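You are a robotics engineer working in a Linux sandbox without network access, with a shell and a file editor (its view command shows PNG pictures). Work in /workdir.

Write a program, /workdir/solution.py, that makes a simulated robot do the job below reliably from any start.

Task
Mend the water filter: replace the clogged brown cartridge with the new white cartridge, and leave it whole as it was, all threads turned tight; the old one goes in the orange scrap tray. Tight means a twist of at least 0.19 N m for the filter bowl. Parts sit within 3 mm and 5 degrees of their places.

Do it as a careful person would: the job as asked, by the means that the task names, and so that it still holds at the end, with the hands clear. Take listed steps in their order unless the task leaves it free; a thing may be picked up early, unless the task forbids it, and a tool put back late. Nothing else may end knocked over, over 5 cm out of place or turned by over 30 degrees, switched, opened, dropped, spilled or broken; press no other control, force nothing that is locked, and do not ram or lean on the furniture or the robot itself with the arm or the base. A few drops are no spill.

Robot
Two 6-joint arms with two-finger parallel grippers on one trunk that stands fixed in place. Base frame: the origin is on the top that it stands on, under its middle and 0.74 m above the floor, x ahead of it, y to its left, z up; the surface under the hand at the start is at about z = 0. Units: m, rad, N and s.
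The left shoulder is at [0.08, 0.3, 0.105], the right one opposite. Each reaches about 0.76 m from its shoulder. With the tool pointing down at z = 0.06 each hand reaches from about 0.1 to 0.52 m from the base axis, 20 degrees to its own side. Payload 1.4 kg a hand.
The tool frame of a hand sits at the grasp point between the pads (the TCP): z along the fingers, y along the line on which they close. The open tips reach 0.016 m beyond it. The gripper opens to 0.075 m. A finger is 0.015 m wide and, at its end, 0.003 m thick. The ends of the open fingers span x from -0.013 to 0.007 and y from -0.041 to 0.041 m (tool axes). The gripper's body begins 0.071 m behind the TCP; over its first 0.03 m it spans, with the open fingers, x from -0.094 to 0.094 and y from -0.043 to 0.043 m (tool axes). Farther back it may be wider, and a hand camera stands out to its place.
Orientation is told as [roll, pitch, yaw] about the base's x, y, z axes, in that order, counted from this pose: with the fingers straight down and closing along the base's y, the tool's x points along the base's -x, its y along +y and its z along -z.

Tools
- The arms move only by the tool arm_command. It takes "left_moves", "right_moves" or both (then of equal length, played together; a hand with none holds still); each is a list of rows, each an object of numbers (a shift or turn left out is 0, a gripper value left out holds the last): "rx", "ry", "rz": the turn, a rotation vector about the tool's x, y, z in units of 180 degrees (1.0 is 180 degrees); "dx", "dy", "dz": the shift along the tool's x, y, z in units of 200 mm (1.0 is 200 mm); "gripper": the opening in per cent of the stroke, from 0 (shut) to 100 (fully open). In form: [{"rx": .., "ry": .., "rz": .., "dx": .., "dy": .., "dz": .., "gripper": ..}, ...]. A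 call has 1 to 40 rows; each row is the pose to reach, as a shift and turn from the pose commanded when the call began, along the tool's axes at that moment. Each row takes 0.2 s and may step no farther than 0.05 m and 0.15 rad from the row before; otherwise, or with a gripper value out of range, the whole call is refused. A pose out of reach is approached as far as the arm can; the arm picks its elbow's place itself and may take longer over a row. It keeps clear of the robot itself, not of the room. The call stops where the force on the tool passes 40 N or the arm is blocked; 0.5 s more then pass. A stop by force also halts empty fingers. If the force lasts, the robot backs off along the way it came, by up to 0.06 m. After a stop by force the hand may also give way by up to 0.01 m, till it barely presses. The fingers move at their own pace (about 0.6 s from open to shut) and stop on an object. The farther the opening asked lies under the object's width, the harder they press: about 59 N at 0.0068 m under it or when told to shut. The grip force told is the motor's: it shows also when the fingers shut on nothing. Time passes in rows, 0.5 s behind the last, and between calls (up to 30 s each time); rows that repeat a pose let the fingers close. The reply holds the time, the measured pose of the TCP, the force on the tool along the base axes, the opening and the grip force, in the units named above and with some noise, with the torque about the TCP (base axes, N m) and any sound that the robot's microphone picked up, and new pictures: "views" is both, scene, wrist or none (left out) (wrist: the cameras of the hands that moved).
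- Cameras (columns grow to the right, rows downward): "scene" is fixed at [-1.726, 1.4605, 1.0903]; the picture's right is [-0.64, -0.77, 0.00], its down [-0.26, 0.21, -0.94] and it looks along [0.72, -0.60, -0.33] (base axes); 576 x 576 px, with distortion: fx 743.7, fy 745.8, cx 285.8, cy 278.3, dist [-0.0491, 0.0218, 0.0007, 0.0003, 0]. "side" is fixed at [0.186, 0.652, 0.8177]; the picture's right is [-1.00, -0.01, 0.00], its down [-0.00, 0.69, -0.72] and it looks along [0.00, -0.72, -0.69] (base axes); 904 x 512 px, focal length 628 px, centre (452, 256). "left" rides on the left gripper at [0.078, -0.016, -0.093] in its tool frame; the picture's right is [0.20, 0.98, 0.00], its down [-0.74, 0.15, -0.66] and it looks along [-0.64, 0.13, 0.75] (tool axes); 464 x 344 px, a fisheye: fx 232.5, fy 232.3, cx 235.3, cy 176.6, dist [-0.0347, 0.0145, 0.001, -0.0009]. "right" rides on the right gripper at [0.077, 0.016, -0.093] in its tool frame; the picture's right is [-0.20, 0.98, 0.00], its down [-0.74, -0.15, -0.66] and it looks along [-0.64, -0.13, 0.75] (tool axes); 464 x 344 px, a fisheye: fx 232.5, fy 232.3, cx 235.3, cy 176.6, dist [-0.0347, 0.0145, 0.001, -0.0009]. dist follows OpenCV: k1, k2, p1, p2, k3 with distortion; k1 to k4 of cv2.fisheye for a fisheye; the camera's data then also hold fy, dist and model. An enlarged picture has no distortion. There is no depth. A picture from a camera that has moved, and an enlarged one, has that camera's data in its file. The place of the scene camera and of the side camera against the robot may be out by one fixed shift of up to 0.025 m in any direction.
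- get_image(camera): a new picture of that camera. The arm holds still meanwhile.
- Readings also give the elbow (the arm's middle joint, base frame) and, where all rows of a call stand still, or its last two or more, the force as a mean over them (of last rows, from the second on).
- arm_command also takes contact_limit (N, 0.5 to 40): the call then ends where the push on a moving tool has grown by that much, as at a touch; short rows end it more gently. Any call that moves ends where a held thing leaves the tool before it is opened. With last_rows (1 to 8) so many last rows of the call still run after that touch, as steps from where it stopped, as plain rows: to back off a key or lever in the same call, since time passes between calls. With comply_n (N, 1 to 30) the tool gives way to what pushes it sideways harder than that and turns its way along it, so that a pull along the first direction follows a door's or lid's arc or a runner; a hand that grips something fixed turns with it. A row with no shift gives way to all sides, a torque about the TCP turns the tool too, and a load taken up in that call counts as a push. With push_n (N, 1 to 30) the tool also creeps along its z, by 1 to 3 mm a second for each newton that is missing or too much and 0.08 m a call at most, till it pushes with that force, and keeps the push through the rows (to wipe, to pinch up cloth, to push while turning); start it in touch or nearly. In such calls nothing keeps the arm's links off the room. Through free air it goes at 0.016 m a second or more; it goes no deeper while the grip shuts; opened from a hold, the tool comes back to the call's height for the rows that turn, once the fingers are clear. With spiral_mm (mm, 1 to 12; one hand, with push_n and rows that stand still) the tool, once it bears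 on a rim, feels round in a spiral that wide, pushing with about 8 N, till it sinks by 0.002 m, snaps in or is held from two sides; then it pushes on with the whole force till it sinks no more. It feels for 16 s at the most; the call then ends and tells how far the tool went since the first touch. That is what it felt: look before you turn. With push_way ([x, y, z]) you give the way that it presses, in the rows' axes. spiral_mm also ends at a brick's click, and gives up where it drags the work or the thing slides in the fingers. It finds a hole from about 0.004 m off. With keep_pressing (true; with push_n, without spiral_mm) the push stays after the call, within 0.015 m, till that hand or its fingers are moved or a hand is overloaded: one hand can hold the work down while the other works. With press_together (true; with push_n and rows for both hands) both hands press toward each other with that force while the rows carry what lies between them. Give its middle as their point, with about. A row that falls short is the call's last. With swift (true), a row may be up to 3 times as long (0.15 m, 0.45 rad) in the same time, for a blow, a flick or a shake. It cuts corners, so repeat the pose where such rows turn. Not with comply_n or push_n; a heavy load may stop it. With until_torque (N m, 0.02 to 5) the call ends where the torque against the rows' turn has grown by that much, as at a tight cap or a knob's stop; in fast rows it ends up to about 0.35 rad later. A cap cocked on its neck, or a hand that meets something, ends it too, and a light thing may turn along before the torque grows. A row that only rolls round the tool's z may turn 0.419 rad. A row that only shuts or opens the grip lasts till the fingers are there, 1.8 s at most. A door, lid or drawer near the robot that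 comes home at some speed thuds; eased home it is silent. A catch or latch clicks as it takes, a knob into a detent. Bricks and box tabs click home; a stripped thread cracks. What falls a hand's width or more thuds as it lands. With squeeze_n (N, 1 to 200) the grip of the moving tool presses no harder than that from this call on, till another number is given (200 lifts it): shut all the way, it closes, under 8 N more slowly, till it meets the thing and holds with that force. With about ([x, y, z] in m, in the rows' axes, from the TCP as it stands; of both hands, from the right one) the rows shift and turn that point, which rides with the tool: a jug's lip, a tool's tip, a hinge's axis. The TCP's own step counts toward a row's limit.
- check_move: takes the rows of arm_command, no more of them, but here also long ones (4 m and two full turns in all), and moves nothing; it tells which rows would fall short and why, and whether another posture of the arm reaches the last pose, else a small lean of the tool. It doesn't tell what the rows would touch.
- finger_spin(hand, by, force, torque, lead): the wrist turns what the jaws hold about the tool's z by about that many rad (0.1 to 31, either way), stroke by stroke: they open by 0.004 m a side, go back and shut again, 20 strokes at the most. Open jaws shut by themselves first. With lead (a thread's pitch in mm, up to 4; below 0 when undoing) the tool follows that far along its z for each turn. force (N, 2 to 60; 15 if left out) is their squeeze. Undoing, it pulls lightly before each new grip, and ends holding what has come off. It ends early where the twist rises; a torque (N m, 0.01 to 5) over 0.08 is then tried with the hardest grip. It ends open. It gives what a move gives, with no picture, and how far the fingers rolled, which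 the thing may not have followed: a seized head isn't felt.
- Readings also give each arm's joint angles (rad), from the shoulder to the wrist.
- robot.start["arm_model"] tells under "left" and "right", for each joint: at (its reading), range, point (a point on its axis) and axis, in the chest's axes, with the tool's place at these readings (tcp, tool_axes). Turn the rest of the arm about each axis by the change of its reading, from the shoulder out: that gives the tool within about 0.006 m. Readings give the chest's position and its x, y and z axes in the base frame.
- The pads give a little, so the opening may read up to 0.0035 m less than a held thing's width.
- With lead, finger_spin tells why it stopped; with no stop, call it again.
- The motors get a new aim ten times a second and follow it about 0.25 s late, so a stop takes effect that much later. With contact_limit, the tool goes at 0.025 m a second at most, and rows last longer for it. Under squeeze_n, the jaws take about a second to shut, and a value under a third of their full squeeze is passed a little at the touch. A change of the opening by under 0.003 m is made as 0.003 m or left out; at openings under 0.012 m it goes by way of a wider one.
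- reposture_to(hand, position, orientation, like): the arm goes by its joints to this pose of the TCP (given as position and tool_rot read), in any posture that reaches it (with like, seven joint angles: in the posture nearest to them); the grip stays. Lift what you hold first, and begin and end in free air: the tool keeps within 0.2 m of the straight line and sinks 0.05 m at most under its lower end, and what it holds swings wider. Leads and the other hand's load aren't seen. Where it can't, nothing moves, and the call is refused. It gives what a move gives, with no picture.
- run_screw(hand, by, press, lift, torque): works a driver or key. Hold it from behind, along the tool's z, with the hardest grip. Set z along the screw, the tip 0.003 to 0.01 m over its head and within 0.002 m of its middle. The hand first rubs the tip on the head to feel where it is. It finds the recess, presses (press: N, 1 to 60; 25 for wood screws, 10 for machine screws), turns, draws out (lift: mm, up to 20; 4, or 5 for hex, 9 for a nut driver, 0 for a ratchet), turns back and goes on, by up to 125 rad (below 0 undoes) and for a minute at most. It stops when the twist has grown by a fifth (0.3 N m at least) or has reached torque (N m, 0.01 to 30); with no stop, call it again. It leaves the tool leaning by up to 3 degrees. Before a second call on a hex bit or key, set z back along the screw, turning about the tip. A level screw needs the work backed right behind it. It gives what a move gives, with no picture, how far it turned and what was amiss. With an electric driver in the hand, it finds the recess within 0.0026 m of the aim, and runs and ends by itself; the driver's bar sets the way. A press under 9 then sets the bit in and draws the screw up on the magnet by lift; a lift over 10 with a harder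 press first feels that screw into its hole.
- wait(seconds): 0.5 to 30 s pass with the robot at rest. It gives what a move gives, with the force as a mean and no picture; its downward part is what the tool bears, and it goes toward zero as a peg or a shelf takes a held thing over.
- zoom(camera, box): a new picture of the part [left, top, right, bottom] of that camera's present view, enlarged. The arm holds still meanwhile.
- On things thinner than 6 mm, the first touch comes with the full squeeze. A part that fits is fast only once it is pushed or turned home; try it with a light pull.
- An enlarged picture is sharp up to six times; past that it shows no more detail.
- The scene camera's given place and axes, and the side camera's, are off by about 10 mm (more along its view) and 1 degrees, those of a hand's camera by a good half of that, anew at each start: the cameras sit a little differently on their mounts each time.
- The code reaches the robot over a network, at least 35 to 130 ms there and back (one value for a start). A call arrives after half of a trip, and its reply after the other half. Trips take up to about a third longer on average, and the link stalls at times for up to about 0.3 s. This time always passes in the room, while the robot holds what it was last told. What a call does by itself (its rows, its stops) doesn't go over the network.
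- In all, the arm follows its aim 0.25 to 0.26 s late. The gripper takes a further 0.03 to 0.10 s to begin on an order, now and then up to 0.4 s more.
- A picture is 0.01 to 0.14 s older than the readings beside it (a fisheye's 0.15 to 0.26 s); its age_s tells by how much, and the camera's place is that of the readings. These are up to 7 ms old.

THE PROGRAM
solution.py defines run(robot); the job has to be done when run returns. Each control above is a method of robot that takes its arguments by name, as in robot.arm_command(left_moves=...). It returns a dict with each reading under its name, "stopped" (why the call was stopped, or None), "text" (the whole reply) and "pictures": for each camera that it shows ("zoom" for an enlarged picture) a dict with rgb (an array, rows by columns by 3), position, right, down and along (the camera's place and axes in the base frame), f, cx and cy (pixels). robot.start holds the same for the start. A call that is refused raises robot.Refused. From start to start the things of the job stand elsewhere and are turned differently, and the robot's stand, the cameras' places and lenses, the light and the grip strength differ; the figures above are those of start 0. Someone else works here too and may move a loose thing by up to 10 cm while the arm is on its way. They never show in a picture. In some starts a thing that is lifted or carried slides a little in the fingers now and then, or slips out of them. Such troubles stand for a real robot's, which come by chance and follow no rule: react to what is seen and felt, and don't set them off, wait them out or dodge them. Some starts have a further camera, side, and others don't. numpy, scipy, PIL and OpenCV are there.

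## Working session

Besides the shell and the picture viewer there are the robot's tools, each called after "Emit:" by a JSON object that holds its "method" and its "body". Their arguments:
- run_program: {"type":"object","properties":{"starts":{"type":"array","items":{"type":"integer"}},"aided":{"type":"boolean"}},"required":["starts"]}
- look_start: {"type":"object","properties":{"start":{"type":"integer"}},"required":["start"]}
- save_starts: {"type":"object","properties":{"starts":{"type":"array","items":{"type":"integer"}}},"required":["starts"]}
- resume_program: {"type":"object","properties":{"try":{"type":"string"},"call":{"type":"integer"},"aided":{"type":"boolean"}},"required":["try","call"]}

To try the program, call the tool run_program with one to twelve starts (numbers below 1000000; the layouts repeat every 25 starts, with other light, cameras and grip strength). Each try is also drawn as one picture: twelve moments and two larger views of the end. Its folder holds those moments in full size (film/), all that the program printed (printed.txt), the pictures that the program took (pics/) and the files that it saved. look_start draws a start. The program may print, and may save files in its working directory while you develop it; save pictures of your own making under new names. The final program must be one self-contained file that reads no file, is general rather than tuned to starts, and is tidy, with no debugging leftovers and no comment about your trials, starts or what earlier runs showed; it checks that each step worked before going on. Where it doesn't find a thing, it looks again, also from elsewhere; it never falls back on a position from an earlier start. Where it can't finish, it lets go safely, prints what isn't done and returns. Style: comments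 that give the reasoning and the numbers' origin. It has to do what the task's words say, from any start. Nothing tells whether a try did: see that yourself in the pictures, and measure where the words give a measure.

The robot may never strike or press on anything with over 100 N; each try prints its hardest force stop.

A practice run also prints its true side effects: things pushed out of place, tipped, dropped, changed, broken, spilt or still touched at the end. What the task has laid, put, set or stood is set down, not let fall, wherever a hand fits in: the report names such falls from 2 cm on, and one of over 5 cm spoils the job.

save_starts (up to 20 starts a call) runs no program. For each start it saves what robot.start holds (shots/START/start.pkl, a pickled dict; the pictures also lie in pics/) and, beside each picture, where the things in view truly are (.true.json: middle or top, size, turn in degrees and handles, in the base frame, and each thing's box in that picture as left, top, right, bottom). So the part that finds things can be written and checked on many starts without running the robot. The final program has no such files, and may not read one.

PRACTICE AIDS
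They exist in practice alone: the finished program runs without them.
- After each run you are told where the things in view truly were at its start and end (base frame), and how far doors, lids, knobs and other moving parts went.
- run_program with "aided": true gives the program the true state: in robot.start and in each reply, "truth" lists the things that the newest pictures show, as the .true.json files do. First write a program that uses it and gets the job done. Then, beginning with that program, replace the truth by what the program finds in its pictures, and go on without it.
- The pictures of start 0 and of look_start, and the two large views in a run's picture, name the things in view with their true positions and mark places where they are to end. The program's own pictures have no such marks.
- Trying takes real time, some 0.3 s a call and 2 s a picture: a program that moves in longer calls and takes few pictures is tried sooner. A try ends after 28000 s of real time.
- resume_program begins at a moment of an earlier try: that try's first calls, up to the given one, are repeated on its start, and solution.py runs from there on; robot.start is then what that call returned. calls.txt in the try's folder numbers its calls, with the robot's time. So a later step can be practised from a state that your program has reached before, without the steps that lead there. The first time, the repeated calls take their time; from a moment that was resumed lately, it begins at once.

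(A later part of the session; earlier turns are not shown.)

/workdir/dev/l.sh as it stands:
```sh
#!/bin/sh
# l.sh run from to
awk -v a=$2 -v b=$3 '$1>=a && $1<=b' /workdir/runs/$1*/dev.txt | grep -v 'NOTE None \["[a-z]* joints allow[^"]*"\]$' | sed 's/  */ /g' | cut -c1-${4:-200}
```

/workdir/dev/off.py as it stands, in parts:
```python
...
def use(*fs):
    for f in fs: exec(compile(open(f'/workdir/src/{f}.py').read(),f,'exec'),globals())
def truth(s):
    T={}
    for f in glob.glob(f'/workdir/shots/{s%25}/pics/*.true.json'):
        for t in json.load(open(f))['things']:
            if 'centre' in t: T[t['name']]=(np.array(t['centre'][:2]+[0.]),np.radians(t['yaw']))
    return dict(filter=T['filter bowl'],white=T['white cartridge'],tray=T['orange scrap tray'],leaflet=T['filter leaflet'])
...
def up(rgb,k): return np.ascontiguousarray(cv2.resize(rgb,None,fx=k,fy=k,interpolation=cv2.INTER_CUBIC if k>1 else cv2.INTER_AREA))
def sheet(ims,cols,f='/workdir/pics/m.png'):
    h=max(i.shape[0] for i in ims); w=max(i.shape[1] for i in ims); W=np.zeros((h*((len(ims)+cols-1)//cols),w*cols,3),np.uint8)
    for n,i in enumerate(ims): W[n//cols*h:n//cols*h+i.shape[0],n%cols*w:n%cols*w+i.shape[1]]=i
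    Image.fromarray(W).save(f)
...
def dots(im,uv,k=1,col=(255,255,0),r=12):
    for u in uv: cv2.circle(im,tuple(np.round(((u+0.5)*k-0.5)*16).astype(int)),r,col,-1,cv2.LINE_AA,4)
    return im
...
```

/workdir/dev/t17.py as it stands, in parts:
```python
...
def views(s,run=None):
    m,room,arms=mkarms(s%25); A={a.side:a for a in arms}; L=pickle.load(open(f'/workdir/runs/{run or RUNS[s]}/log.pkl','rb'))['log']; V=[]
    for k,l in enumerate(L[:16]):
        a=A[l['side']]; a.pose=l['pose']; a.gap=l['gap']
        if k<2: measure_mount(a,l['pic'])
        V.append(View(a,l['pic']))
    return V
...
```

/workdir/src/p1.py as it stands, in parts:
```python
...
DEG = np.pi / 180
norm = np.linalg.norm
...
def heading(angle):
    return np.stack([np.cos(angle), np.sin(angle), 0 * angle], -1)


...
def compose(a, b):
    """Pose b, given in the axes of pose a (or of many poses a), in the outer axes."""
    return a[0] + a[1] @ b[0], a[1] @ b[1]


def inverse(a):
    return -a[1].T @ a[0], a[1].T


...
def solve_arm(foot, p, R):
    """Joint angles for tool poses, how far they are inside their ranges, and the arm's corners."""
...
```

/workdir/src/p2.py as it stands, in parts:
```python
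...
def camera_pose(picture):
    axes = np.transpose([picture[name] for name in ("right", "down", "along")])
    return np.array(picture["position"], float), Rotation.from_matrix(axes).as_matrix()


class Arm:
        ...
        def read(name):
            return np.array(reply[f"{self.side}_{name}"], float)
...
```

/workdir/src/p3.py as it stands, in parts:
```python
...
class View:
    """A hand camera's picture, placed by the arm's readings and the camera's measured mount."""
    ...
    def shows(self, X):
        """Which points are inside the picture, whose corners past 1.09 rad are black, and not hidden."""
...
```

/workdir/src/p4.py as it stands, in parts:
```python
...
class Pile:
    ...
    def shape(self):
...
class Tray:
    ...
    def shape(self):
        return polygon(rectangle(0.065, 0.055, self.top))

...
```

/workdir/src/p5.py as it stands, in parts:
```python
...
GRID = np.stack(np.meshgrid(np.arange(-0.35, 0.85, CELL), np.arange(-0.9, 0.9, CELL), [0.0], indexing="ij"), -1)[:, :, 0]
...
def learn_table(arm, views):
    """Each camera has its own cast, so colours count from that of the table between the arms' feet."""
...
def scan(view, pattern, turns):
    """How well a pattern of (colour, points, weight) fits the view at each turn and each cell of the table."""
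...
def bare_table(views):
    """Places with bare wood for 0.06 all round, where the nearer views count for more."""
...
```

```bash
cd /workdir && sh dev/l.sh 029_start33 303 318 330; echo; sh dev/l.sh 029_start34 297 340 200 | grep -v "fit\|LOOK" ; sh dev/l.sh 029_start34 368 378 300; cat runs/029_start33/printed.txt | tail -5; ls runs/029_start33
```

```text
 303 412.5 LOOK r tray(282 -196 14 t0) whit(151 -113 16 t0) resi(354 -375 16 t0) mesh(354 -375 34 t0) carb(354 -376 51 t0) top (354 -376 69 t0) bowl(489 -140 73 t0 y-14) brow(151 4 346 t89) mesh(151 21 347 t89)
 303 412.5 fit 0.57 L0.42 at [157.8 -15.2 342.4] moved [-0.3 -0.2 -0.5] lean [1.1 57.2] <- follow
 304 413.5 . r n2 p [157.4 -14.8 346.2] aim-p [-1.3 0.2 -2.2] [0.3 0.3 0.2] F [-1. 0.3 0.7] T [-30.0 10.0 -30.0] gap 75.0 Y-14/73
 305 413.5 LOOK r tray(282 -196 14 t0) whit(151 -113 16 t0) resi(354 -375 16 t0) mesh(354 -375 34 t0) carb(354 -376 51 t0) top (354 -376 69 t0) bowl(489 -140 73 t0 y-14) brow(151 4 346 t89) mesh(151 21 347 t89)
 305 413.5 fit 0.58 L0.42 at [157.7 -15.3 341.5] moved [-0.2 -0.1 -0.8] lean [1.4 57.2] <- follow
 306 414.6 . r n2 p [156.2 -12.6 344.1] aim-p [1.8 -1.4 -1.6] [0.5 -0.0 -0.6] F [ 0.6 -0.5 2.1] T [-90.0 60.0 20.0] gap 75.0 Y-14/73
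 307 414.6 LOOK r tray(282 -196 14 t0) whit(151 -113 16 t0) resi(354 -375 16 t0) mesh(354 -375 34 t0) carb(354 -376 51 t0) top (354 -376 69 t0) bowl(489 -140 73 t0 y-14) brow(151 4 346 t89) mesh(151 21 347 t89)
 307 414.6 fit 0.64 L0.42 at [157.4 -14.5 341.7] moved [-0.3 0.8 0.2] lean [1.5 57.2] <- follow
 308 416.3 . r n1 g0 200 p [156.2 -12.6 343.9] aim-p [1.8 -1.4 -1.4] [0.3 -0.0 -0.4] F [ 1.1 -0.6 0.5] T [-70.0 -70.0 70.0] gap 50.4 Y-14/73
 309 417.1 . l n1 g0 200 p [161.4 27.2 346.4] aim-p [-1.6 0.1 2.5] [-0.7 -0.9 -0.3] F [-0.5 0. -1. ] T [80.0 50.0 50.0] gap 53.2 Y-14/73
 310 417.1 LOOK r tray(282 -196 14 t0) whit(151 -113 16 t0) resi(354 -375 16 t0) mesh(354 -375 34 t0) carb(354 -376 51 t0) top (354 -376 69 t0) bowl(489 -140 73 t0 y-14) brow(151 4 346 t89) mesh(151 21 347 t89)
 310 417.1 fit 0.61 L0.34 at [157.0 -15.0 341.1] moved [-0.4 -0.5 -0.6] lean [1.6 57.2] <- follow
 311 420.7 . l n15 p [161.2 56.1 352.2] aim-p [-1.4 1.2 -2.9] [0.3 0.3 -0.6] F [-0.4 -2.3 0.3] T [0.0 -10.0 60.0] gap 53.2 Y-14/73
 311 420.7 . r n15 p [156.8 -42.3 345.2] aim-p [0.4 -1.6 -4.1] [-0.5 0.8 0.5] F [-0.9 1.7 0.2] T [60.0 -60.0 -60.0] gap 50.4 Y-14/73
 312 421.9 . l n1 g0 30 p [161.0 56.6 352.1] aim-p [-1.2 0.7 -2.8] [0.2 0.2 -0.5] F [0.1 0. 1.8] T [0.0 10.0 20.0] gap 53.6 Y-14/73
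 313 423.2 . r n1 g0 30 p [156.9 -42.4 344.4] aim-p [0.3 -1.5 -3.3] [-0.3 0.7 0.4] F [-0.3 0.9 0.4] T [30.0 -90.0 -50.0] gap 50.5 Y-14/73
 314 425.6 NOTE stopped in row 2 (right hand): the held thing left the tool; the commanded pose is now the measured one ['heard: thud', 'stopped in row 2 (right hand): the held thing left the tool; the commanded pose is now the measured one']
 314 425.6 . l n2 p [162.2 87.0 352.2] aim-p [0.0 0.0 0.0] [0.0 0.0 0.0] F [0.4 0.3 1.6] T [0.0 10.0 -20.0] gap 53.6 Y-14/73
 314 425.6 . r n2 p [156.1 -72.4 340.3] aim-p [0.0 0.0 0.0] [0.0 0.0 0.0] F [0.2 0.5 0.3] T [-40.0 -10.0 -30.0] gap 7.5 Y-14/73
 315 425.6 LOOK l tray(282 -196 14 t0) whit(151 -113 16 t0) resi(354 -375 16 t0) brow(77 144 16 t0) mesh(354 -375 34 t0) carb(354 -376 51 t0) top (354 -376 69 t0) bowl(489 -140 73 t0 y-14) mesh(150 83 353 t89)
 315 425.6 fit 0.83 L0.21 at [163.4 68.5 354.9] moved [0.1 0.1 -0.1] lean [-0.3 57.3] <- measure_load
 315 425.6 fit 0.86 L0.21 at [163.3 68.9 354.4] moved [0.0 0.5 -0.6] lean [-0.3 57.3] <- measure_load
 316 425.6 LOOK r tray(282 -196 14 t0) whit(151 -113 16 t0) resi(354 -375 16 t0) brow(77 144 16 t0) mesh(354 -375 34 t0) carb(354 -376 51 t0) top (354 -376 69 t0) bowl(489 -140 73 t0 y-14) mesh(150 83 353 t89)
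 316 425.6 fit 0.14 L0.19 at [156.9 -75.4 335.8] moved [0.0 -0.0 -0.0] lean [2.5 57.2] <- measure_load
 316 425.6 fit 0.16 L0.19 at [156.8 -70.4 334.5] moved [-0.1 5.0 -1.3] lean [2.4 56.9] <- measure_load
 316 425.6 ! TROUBLE the brown cartridge can't be made out in the hand
 316 425.6 > recover
 316 425.6 STEP ['bas', 'whi', 'bow', 'res+upp+car+str', 'bro'] ['low', None]
 316 425.6 > stack left white cartridge -1.6626
 318 431.3 . r n24 p [323.2 -450.3 329.8] aim-p [-3.4 0.3 0.2] [-0.5 0.8 -0.0] F [-2.3 1.3 -3.6] T [-30.0 -50.0 0.0] gap 0.0 Y-14/73

 297 386.4 . r n4 p [162.0 230.9 251.7] aim-p [-0.5 -1.2 -2.1] [-0.7 0.1 -0.1] F [-1.6 -6.7 -4.7] T [50.0 -30.0 -30.0] gap 67.3 Y-40/252
 297 386.4 > recover
 297 386.4 STEP ['bas+bro+low+res+upp+car+str', 'whi'] [None, 'bow']
 297 386.4 > set_aside right
 299 394.2 . r n23 p [396.9 -33.7 93.2] aim-p [0.4 -0.9 5.2] [0.1 -1.3 0.1] F [-0.9 -0.1 1.7] T [-30.0 60.0 -60.0] gap 67.3 Y-118/97
 301 395.3 . r n2 p [397.4 -34.2 86.0] aim-p [1.0 -1.5 2.3] [-0.4 -1.1 -0.2] F [ 0.2 -0.2 0.5] T [-50.0 70.0 -20.0] gap 67.3 Y-117/90
 301 395.3 > lower right 0.0550
 302 396.1 . r n1 p [397.9 -33.9 83.9] aim-p [0.5 -1.8 1.9] [-0.4 -1.1 -0.4] F [-0.4 0.5 1.6] T [-30.0 90.0 -10.0] gap 67.3 Y-117/88
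 303 396.9 . r n1 p [397.3 -33.5 80.5] aim-p [1.1 -2.2 2.8] [-0.3 -1.2 -0.3] F [ 0. -1. 1.] T [-40.0 90.0 -20.0] gap 67.3 Y-117/85
 304 397.7 . r n1 p [397.7 -33.3 78.4] aim-p [0.7 -2.4 2.4] [-0.3 -1.1 -0.2] F [-0.1 0.7 1.2] T [-30.0 60.0 -10.0] gap 67.3 Y-117/83
 305 398.4 . r n1 p [397.3 -34.2 75.8] aim-p [1.1 -1.5 2.5] [-0.3 -1.2 -0.3] F [-0.1 0.7 1.3] T [-20.0 40.0 -30.0] gap 67.3 Y-117/80
 306 399.2 . r n1 p [397.5 -33.2 73.7] aim-p [0.9 -2.5 2.1] [-0.2 -1.2 -0.2] F [0. 0.5 1.2] T [-30.0 80.0 -30.0] gap 67.3 Y-117/78
 307 400.1 . r n1 p [396.5 -32.3 70.9] aim-p [1.9 -3.4 2.4] [-0.2 -1.3 -0.4] F [0.1 0. 0.6] T [-30.0 80.0 -20.0] gap 67.3 Y-117/75
 308 400.9 . r n1 p [398.1 -31.4 69.8] aim-p [0.3 -4.3 1.0] [-0.4 -0.9 -0.3] F [-0.2 -0.9 1.8] T [-30.0 110.0 10.0] gap 67.3 Y-117/74
 309 401.7 . r n1 p [398.4 -29.9 69.6] aim-p [-0.0 -5.8 -1.3] [-0.7 -0.6 -0.4] F [-0.5 -1.5 2.5] T [-30.0 130.0 30.0] gap 67.3 Y-117/74
 309 401.7 < lower 0.0164
 310 403.1 . r n4 p [397.0 -37.5 93.7] aim-p [1.3 -0.6 5.8] [-0.4 -0.9 -0.3] F [ 0.1 0.5 -3.7] T [90.0 -30.0 -50.0] gap 67.3 Y-118/97
 310 403.1 ! TROUBLE the place meant for the bowl isn't bare table
 310 403.1 > recover
 310 403.1 STEP ['bas+bro+low+res+upp+car+str', 'whi'] [None, 'bow']
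 310 403.1 > set_aside right
 312 409.7 . r n19 p [315.4 -413.1 90.2] aim-p [-0.2 -4.0 8.3] [-0.8 -0.8 -0.8] F [ 2.3 -0.6 -0.2] T [-20.0 20.0 60.0] gap 67.3 Y-180/96
 314 410.8 . r n2 p [314.2 -415.5 83.0] aim-p [0.6 -4.4 5.5] [-1.4 -0.9 -0.6] F [-1. 1.3 0.8] T [80.0 60.0 40.0] gap 67.3 Y180/89
 314 410.8 > lower right 0.0550
 315 411.6 . r n1 p [314.8 -415.7 80.6] aim-p [-0.0 -4.2 5.4] [-1.4 -0.9 -0.5] F [-0.9 0.7 0.2] T [40.0 50.0 60.0] gap 67.3 Y180/86
 316 412.4 . r n1 p [314.3 -415.3 77.9] aim-p [0.5 -4.6 5.6] [-1.4 -1.0 -0.5] F [-0.8 1.2 1.2] T [50.0 70.0 60.0] gap 67.3 Y179/84
 317 413.1 . r n1 p [315.2 -416.1 75.5] aim-p [-0.4 -3.8 5.5] [-1.4 -0.9 -0.4] F [-0.7 0.9 1. ] T [30.0 50.0 30.0] gap 67.3 Y179/82
 318 413.9 . r n1 p [314.3 -415.5 73.5] aim-p [0.5 -4.4 5.0] [-1.4 -0.9 -0.5] F [-0.8 -0.2 2. ] T [50.0 70.0 20.0] gap 67.3 Y179/79
 319 414.7 . r n1 p [314.6 -415.8 70.4] aim-p [0.2 -4.1 5.6] [-1.4 -1.0 -0.4] F [-0.6 0.3 0.5] T [40.0 70.0 50.0] gap 67.3 Y179/76
 320 415.5 . r n1 p [314.3 -415.8 69.2] aim-p [0.5 -4.1 4.3] [-1.3 -0.9 -0.4] F [-1. 0.5 1.9] T [60.0 80.0 20.0] gap 67.3 Y179/75
 321 416.2 . r n1 p [316.3 -416.4 67.8] aim-p [-1.5 -3.5 3.2] [-1.2 -0.5 -0.4] F [-0.7 1.2 1.9] T [40.0 30.0 40.0] gap 67.3 Y179/74
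 322 417.0 . r n1 p [317.4 -417.1 67.6] aim-p [-2.6 -2.8 0.9] [-1.1 0.0 -0.5] F [-1.1 1.6 2.3] T [90.0 70.0 10.0] gap 67.3 Y179/74
 322 417.0 < lower 0.0154
 323 418.6 . r n5 p [315.3 -417.0 96.6] aim-p [-2.3 -2.9 2.4] [-1.0 0.6 -0.2] F [ 0.2 -0.7 -4.4] T [0.0 -70.0 40.0] gap 67.3 Y179/102
 323 418.6 ! TROUBLE the place meant for the bowl isn't bare table
 323 418.6 > recover
 323 418.6 STEP ['bas+bro+low+res+upp+car+str', 'whi'] [None, 'bow']
 323 418.6 > set_aside right
 325 424.0 . r n14 p [590.5 -418.1 97.9] aim-p [3.4 -0.6 0.6] [-0.9 -0.9 0.5] F [-5.3 1.1 -1. ] T [20.0 70.0 -40.0] gap 67.3 Y-169/104
 327 425.3 . r n3 p [595.9 -418.1 90.5] aim-p [-0.8 0.1 -2.5] [-0.5 0.3 0.8] F [-0.1 0.3 1.8] T [30.0 130.0 -70.0] gap 67.3 Y-169/97
 327 425.3 > lower right 0.0550
 328 426.1 . r n1 p [596.2 -418.4 87.9] aim-p [-1.1 0.4 -2.4] [-0.5 0.3 0.8] F [1.1 0.3 1.5] T [10.0 120.0 -50.0] gap 67.3 Y-169/95
 329 426.9 . r n1 p [596.4 -418.4 84.8] aim-p [-1.3 0.4 -1.8] [-0.6 0.1 0.8] F [ 0.1 0.6 -0.4] T [0.0 90.0 -50.0] gap 67.3 Y-169/92
 330 427.6 . r n1 p [596.5 -418.3 81.9] aim-p [-1.4 0.3 -1.4] [-0.6 0.1 0.8] F [-0.2 -0.1 1.5] T [20.0 80.0 -60.0] gap 67.3 Y-168/89
 331 428.4 . r n1 p [596.9 -418.4 79.5] aim-p [-1.8 0.4 -1.5] [-0.6 0.1 0.8] F [1. 0.8 0.4] T [30.0 60.0 -90.0] gap 67.3 Y-168/86
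 332 429.2 . r n1 p [597.3 -418.5 77.0] aim-p [-2.2 0.5 -1.5] [-0.5 0.3 0.8] F [ 0. -0.1 1.1] T [40.0 80.0 -50.0] gap 67.3 Y-168/84
 333 430.0 . r n1 p [597.8 -418.6 74.7] aim-p [-2.7 0.6 -1.7] [-0.5 0.3 0.8] F [0.6 1.2 0.8] T [20.0 70.0 0.0] gap 67.3 Y-168/81
 334 430.7 . r n1 p [598.0 -418.4 72.1] aim-p [-2.9 0.4 -1.6] [-0.6 0.1 0.8] F [ 0.1 -0.4 0.9] T [0.0 70.0 -50.0] gap 67.3 Y-168/79
 335 431.5 . r n1 p [597.2 -417.8 69.0] aim-p [-2.1 -0.2 -1.0] [-0.6 0.2 0.6] F [-0.3 0.8 0. ] T [-20.0 70.0 -90.0] gap 67.3 Y-168/76
 336 432.2 . r n1 p [597.7 -417.9 66.6] aim-p [-2.6 -0.1 -1.1] [-0.6 0.2 0.6] F [0.5 0.7 0.4] T [30.0 90.0 -40.0] gap 67.3 Y-168/74
 337 433.0 . r n1 p [598.9 -418.5 66.7] aim-p [-3.8 0.5 -3.7] [-0.5 0.6 0.5] F [-0.4 0. 2.1] T [60.0 80.0 -20.0] gap 67.3 Y-168/74
 338 433.8 . r n1 p [600.6 -418.5 66.3] aim-p [-5.5 0.5 -5.8] [-0.5 1.2 0.5] F [-1.3 -0.7 1.9] T [110.0 140.0 0.0] gap 67.3 Y-168/74
 338 433.8 < lower 0.0242
 338 433.8 > withdraw right
 339 434.6 . r n1 p [603.7 -419.4 68.5] aim-p [-3.1 0.9 -2.2] [0.1 0.5 0.1] F [-5.3 0.2 -1.6] T [-20.0 10.0 -20.0] gap 67.3 Y-168/75
 340 435.5 . r n1 g100 200 p [605.0 -420.0 70.2] aim-p [-4.4 1.5 -3.9] [0.1 0.8 0.1] F [-4.2 1.7 0.7] T [-30.0 60.0 -10.0] gap 75.1 Y-168/73
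 368 462.3 LOOK r tray(174 -22 14 t0) whit(44 143 16 t0) brow(166 230 58 t0) bowl(612 -423 73 t0 y-168) mesh(166 229 76 t0) resi(166 229 93 t0) mesh(167 229 111 t0) carb(167 228 128 t0) top (166 229 146 t0)
 368 462.3 fit 0.69 L1.30 at [158.8 252.0 19.8] moved [1.8 -0.6 0.0] lean [-1.1 -4.6] <- follow
 369 464.2 . r n1 g0 30 p [158.1 238.6 120.1] aim-p [-2.3 -1.0 2.6] [-0.0 0.9 -0.0] F [0.4 2. 0.3] T [60.0 -60.0 -10.0] gap 53.7 Y-168/73
 370 464.2 LOOK r tray(174 -22 14 t0) whit(44 143 16 t0) brow(166 230 58 t0) bowl(612 -423 73 t0 y-168) mesh(166 229 76 t0) resi(166 229 93 t0) mesh(166 228 111 t0) carb(167 228 128 t0) top (167 229 146 t0)
 370 464.2 fit 0.66 L1.10 at [158.6 252.1 19.8] moved [-0.1 0.2 -0.1] lean [-1.1 -4.7] <- follow
 371 466.8 . r n9 p [156.8 234.4 146.6] aim-p [-1.1 0.4 5.9] [0.6 0.7 -0.2] F [ 0.2 -0.7 -3.3] T [40.0 -70.0 20.0] gap 53.4 Y-168/73
 372 466.8 LOOK r tray(174 -22 14 t0) whit(44 143 16 t0) brow(165 229 58 t0) bowl(612 -423 73 t0 y-168) mesh(165 229 76 t0) resi(165 225 119 t1) mesh(165 225 137 t1) carb(166 224 154 t1) top (166 225 172 t1)
 372 466.8 > parting filter 
 372 466.8 fit 0.60 L0.56 at [157.9 243.7 87.9] moved [1.5 -0.2 0.1] lean [-1.7 -4.2] <- evidence
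 372 466.8 fit 0.64 L0.46 at [156.0 242.3 113.0] moved [-0.0 0.2 0.2] lean [-1.1 -4.5] <- evidence
 372 466.8 fit 0.83 L0.31 at [155.8 241.3 122.9] moved [-0.0 -0.1 0.1] lean [-1.1 -4.5] <- evidence
 372 466.8 fit 0.80 L0.24 at [156.1 238.7 147.6] moved [0.6 -0.9 -0.1] lean [-1.1 -4.1] <- evidence
 372 466.8 fit 0.79 L0.16 at [156.2 237.8 157.5] moved [0.9 -1.1 -0.2] lean [-1.0 -4.0] <- evidence
 372 466.8 fit 0.56 L0.15 at [155.5 237.4 183.0] moved [0.5 0.3 0.4] lean [-1.0 -4.3] <- evidence
 372 466.8 fit 0.54 L1.18 at [159.2 253.6 20.9] moved [0.5 1.5 1.1] lean [-1.4 -4.8] <- evidence
 372 466.8 fit 0.83 L0.31 at [155.8 241.3 122.9] moved [-0.0 -0.1 0.1] lean [-1.1 -4.5] <- evidence
 372 466.8 fit 0.67 L0.87 at [158.9 254.9 19.9] moved [0.3 2.7 0.1] lean [-1.1 -5.2] <- evidence
 372 466.8 < parting resin cartridge
 373 468.6 . r n3 p [156.1 233.0 161.5] aim-p [-0.8 -0.2 -0.5] [-0.3 1.0 -0.1] F [-0.1 -2.2 -2.4] T [100.0 -20.0 0.0] gap 53.4 Y-168/73
 373 468.6 > recover
 373 468.6 STEP ['bas+bro+low', 'whi', 'bow'] [None, 'res+upp+car+str']
 373 468.6 > set_aside right
 375 478.4 NOTE stopped in row 34 (right hand): the force on the tool passed its limit at 40 N (the readings are from after the stop); the commanded pose is now the measured one ['stopped in row 34 (right hand): the force on the tool passed its limit at 40 N (the readings are from after the stop); t
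 375 478.4 . r n35 p [613.7 -118.4 123.5] aim-p [0.0 0.0 0.0] [0.0 0.0 0.0] F [-3.9 -1.2 -1.4] T [-30.0 0.0 -20.0] gap 53.4 Y-168/73
 375 478.4 ! TROUBLE the right arm was stopped on its way: stopped in row 34 (right hand): the force on the tool passed its limit at 40 N (the readings are from after the stop); the commanded pose is now the measured one
 375 478.4 > recover
 375 478.4 STEP ['bas+bro+low', 'whi', 'bow'] [None, 'res+upp+car+str']
 375 478.4 > set_aside right
 377 484.7 . r n17 p [480.9 -420.6 65.1] aim-p [3.3 -0.5 4.1] [0.4 -1.4 -0.4] F [-1.6 -0.5 1.2] T [-40.0 90.0 -20.0] gap 53.4 Y-168/73
 378 484.7 LOOK r whit(44 143 16 t0) resi(485 -419 48 t2) brow(165 229 58 t0) mesh(485 -419 66 t2) bowl(612 -423 73 t0 y-168) mesh(165 229 76 t0) carb(485 -418 83 t2) top (486 -418 101 t2)
 378 484.7 fit 0.81 L0.31 at [485.0 -423.3 41.3] moved [-0.4 0.3 0.1] lean [-2.0 3.9] <- measure_load
 378 484.7 fit 0.81 L0.31 at [484.9 -423.3 41.3] moved [-0.4 0.4 0.1] lean [-1.9 3.9] <- measure_load
Trying again: the brown cartridge can't be made out in the hand.
Planning anew: the brown cartridge wasn't in sight.
Trying again: neither hand gets at the brown cartridge.
Trying again: neither hand gets at the brown cartridge.
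Not done, since neither hand gets at the brown cartridge: the brown cartridge isn't in the tray; the filter lacks the white cartridge, lower mesh, resin cartridge, upper mesh, carbon cartridge, strainer, bowl.
calls.txt
dev.txt
film
film.png
pics
printed.txt
solution.py
state_152.pkl
state_185.pkl
state_210.pkl
state_237.pkl
state_263.pkl
state_282.pkl
state_316.pkl
state_356.pkl
state_41.pkl
state_427.pkl
views.pkl
```

View /workdir/runs/029_start34/film.png

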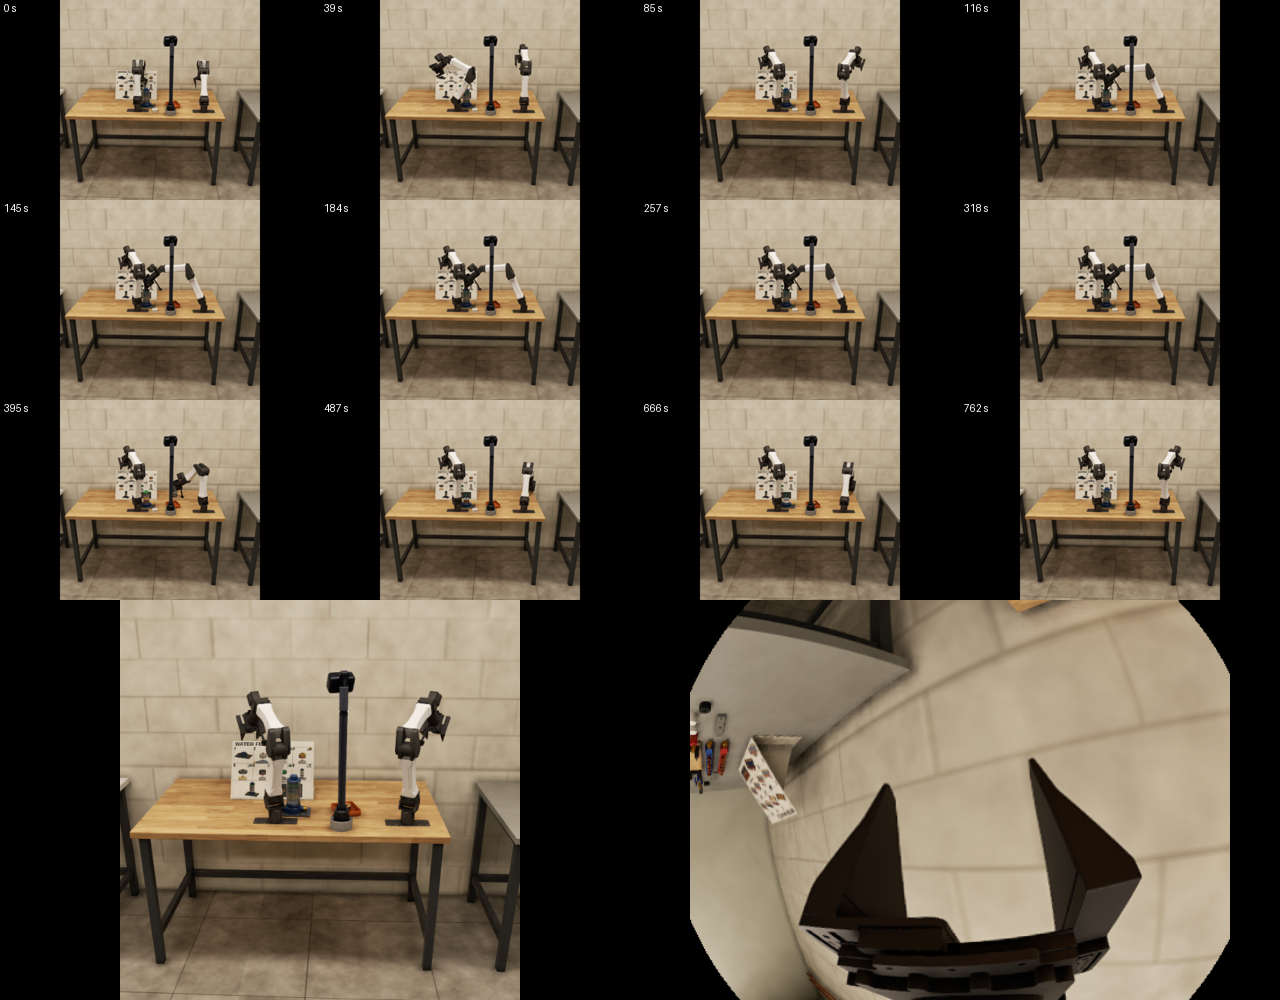

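```bash
cd /workdir && cat dev/v.py; cat > dev/w1.py <<'E'
exec(open('/workdir/dev/off.py').read()); use('p1','p2','p3','p4','p5')
class A: pass
def load(run,nmax=41):
    out=[]
    for r in pickle.load(open(f'/workdir/runs/{run}/views.pkl','rb')):
        if r['n']>nmax: break
        a=A(); a.given_camera=r['given']; a.camera=r['camera']; a.gap=r['gap']; a.side=r['side']; out.append(View(a,r['pic']))
    for side in('left','right'):
        vs=[v for v in out if v.arm.side==side]; learn_table(vs[0].arm,vs)
        for v in vs: v.arm.table_tint=vs[0].arm.table_tint
    return out
if __name__=='__main__':
  ims=[]
  for run in sorted(glob.glob('/workdir/runs/029*')+glob.glob('/workdir/runs/026*')):
    run=run.split('/')[-1]; n=int(run.split('start')[1]); views=load(run); T=truth(n)
    wood = [scan(view, [("wood", np.zeros((1, 3)), 1)], np.zeros(1))[0] for view in views]
    weights = [view.shows(GRID.reshape(-1, 3)).reshape(GRID.shape[:2]) / norm(GRID - view.eye, axis=-1)**4 for view in views]
    m=np.sum(np.multiply(wood, weights), 0) / (np.sum(weights, 0) + 1e-6)
    im=cv2.applyColorMap(((m+1)*127).astype(np.uint8),cv2.COLORMAP_VIRIDIS)[...,::-1].copy()
    nn=heading(T['filter'][1]+np.pi/2); d=(GRID-T['filter'][0])@nn; im[abs(d-.5)<.004]=(255,0,0)
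    P=bare_table(views); print(run,np.sort((P-T['filter'][0])@nn)[[-1,-3,-8]]+.06)
    ims.append(up(im[::-1,::-1],1.5))
  sheet(ims,3)
E
python3 dev/w1.py
```

```text
# v.py run n1 n2 ... : overlays of the fits in these pictures
exec(open('/workdir/dev/off.py').read()); use('p1','p2','p3','p4','p5')
def load(run):
    return pickle.load(open(glob.glob(f'/workdir/runs/{run}*/views.pkl')[0],'rb'))
class FA: pass
def mkview(r):
    a=FA(); a.gap=r['gap']; a.camera=r['camera']; a.given_camera=r['given']; a.table_tint=r['tint']; return View(a,r['pic'])
if __name__=='__main__':
    R={r['n']:r for r in load(sys.argv[1])}; ims=[]; k=float(__import__('os').environ.get('K',1.4))
    for n in sys.argv[2:]:
        n,_,w=n.partition(':'); r=R[min(R,key=lambda m:abs(m-int(n)))]; v=mkview(r); im=up(v.rgb,k); F=r['fits']
        if w: F=[F[int(i)] for i in w.split(',') if i!='x']
        for i,f in enumerate(F):
            v.screens=[(Shape(**s),p) for s,p in f[5]]; dots(im,v.outline(Shape(**f[0]),f[2],np.zeros(3),.003)[0],k,[(255,255,0),(255,0,255),(0,255,255),(255,0,0)][i%4],10)
        cv2.putText(im,'%d %s'%(r['n'],' '.join('%.2f'%f[3] for f in F)),(5,20),0,.6,(0,255,0),2); ims.append(im)
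    sheet(ims,3 if len(ims)>4 else 2)
026_start0 [0.525 0.525 0.525]
026_start1 [0.7919 0.7721 0.5741]
026_start3 [0.4503 0.4457 0.4253]
026_start6 [0.497 0.497 0.497]
026_start7 [0.581 0.581 0.553]
026_start8 [0.469 0.469 0.441]
029_start25 [0.525 0.525 0.497]
029_start26 [1.0294 0.9898 0.8909]
029_start27 [0.6137 0.6137 0.5939]
029_start31 [0.525 0.497 0.497]
029_start33 [0.497 0.497 0.469]
029_start34 [0.5107 0.4827 0.4754]
```

View /workdir/pics/m.png

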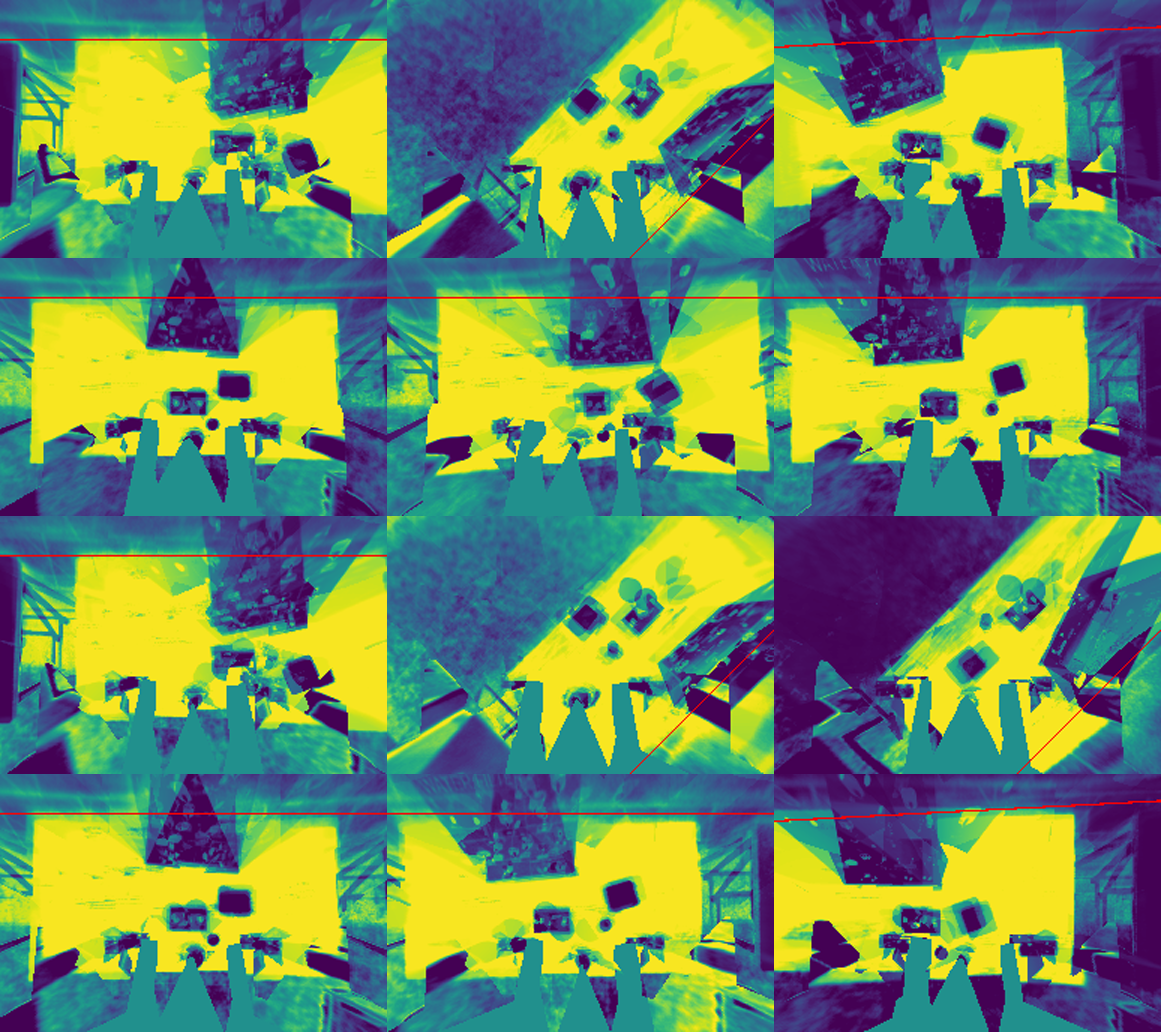

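```bash
cd /workdir && cat > dev/w2.py <<'E'
exec(open('/workdir/dev/off.py').read()); use('p1','p2','p3','p4','p5')
ims=[]
for n in (1,2,0,3,6,13):
    S=pickle.load(open(f'/workdir/shots/{n}/start.pkl','rb')); T=truth(n)
    pic=S['pictures'].get('side') or S['pictures']['scene']
    if n in (1,2): pic=S['pictures']['scene']
    p,R=camera_pose(pic); im=pic['rgb'].copy()
    yaw=np.round((T['filter'][1])/(45*DEG))*45*DEG; nn=heading(yaw+np.pi/2); t=heading(yaw)
    for d,col in ((.45,(255,0,0)),(.5,(0,0,255)),(-.245,(0,160,0))):
        X=T['filter'][0]+d*nn+np.linspace(-.9,.9,40)[:,None]*t
        uv=cv2.projectPoints((X-p)@R,np.zeros(3),np.zeros(3),np.array([[pic['f'],0,pic['cx']],[0,pic.get('fy',pic['f']),pic['cy']],[0,0,1.]]),np.array(pic.get('dist',[0]*5),float))[0][:,0]
        dots(im,uv,1,col,20)
    ims.append(cv2.resize(im,None,fx=600/im.shape[1],fy=600/im.shape[1]))
sheet(ims,3)
for run,ns in (('029_start26',(265,299)),):
  for r in pickle.load(open(f'/workdir/runs/{run}/views.pkl','rb')):
    if r['side']=='right' and r['n']>260:
        tool=compose(camera_pose(r['pic']),inverse(r['given'])); e=solve_arm(np.array([.06,-.3,0]),*tool)[2][1]; print(r['n'],tool[0],e,(e-[.4,-.279,0])@heading(np.radians(225)))
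E
python3 dev/w2.py
```

```text
261 [ 0.3986 -0.2814  0.1079] [ 0.1573 -0.2943  0.3574] 0.18247357911595627
265 [ 0.161  -0.0272  0.3468] [-0.0627 -0.4244  0.2832] 0.43001818021310206
297 [ 0.1527 -0.0283  0.3459] [-0.0636 -0.4264  0.2809] 0.4320822183517259
309 [ 0.155  -0.0274  0.3471] [-0.0635 -0.4255  0.2818] 0.43131910660435374
```

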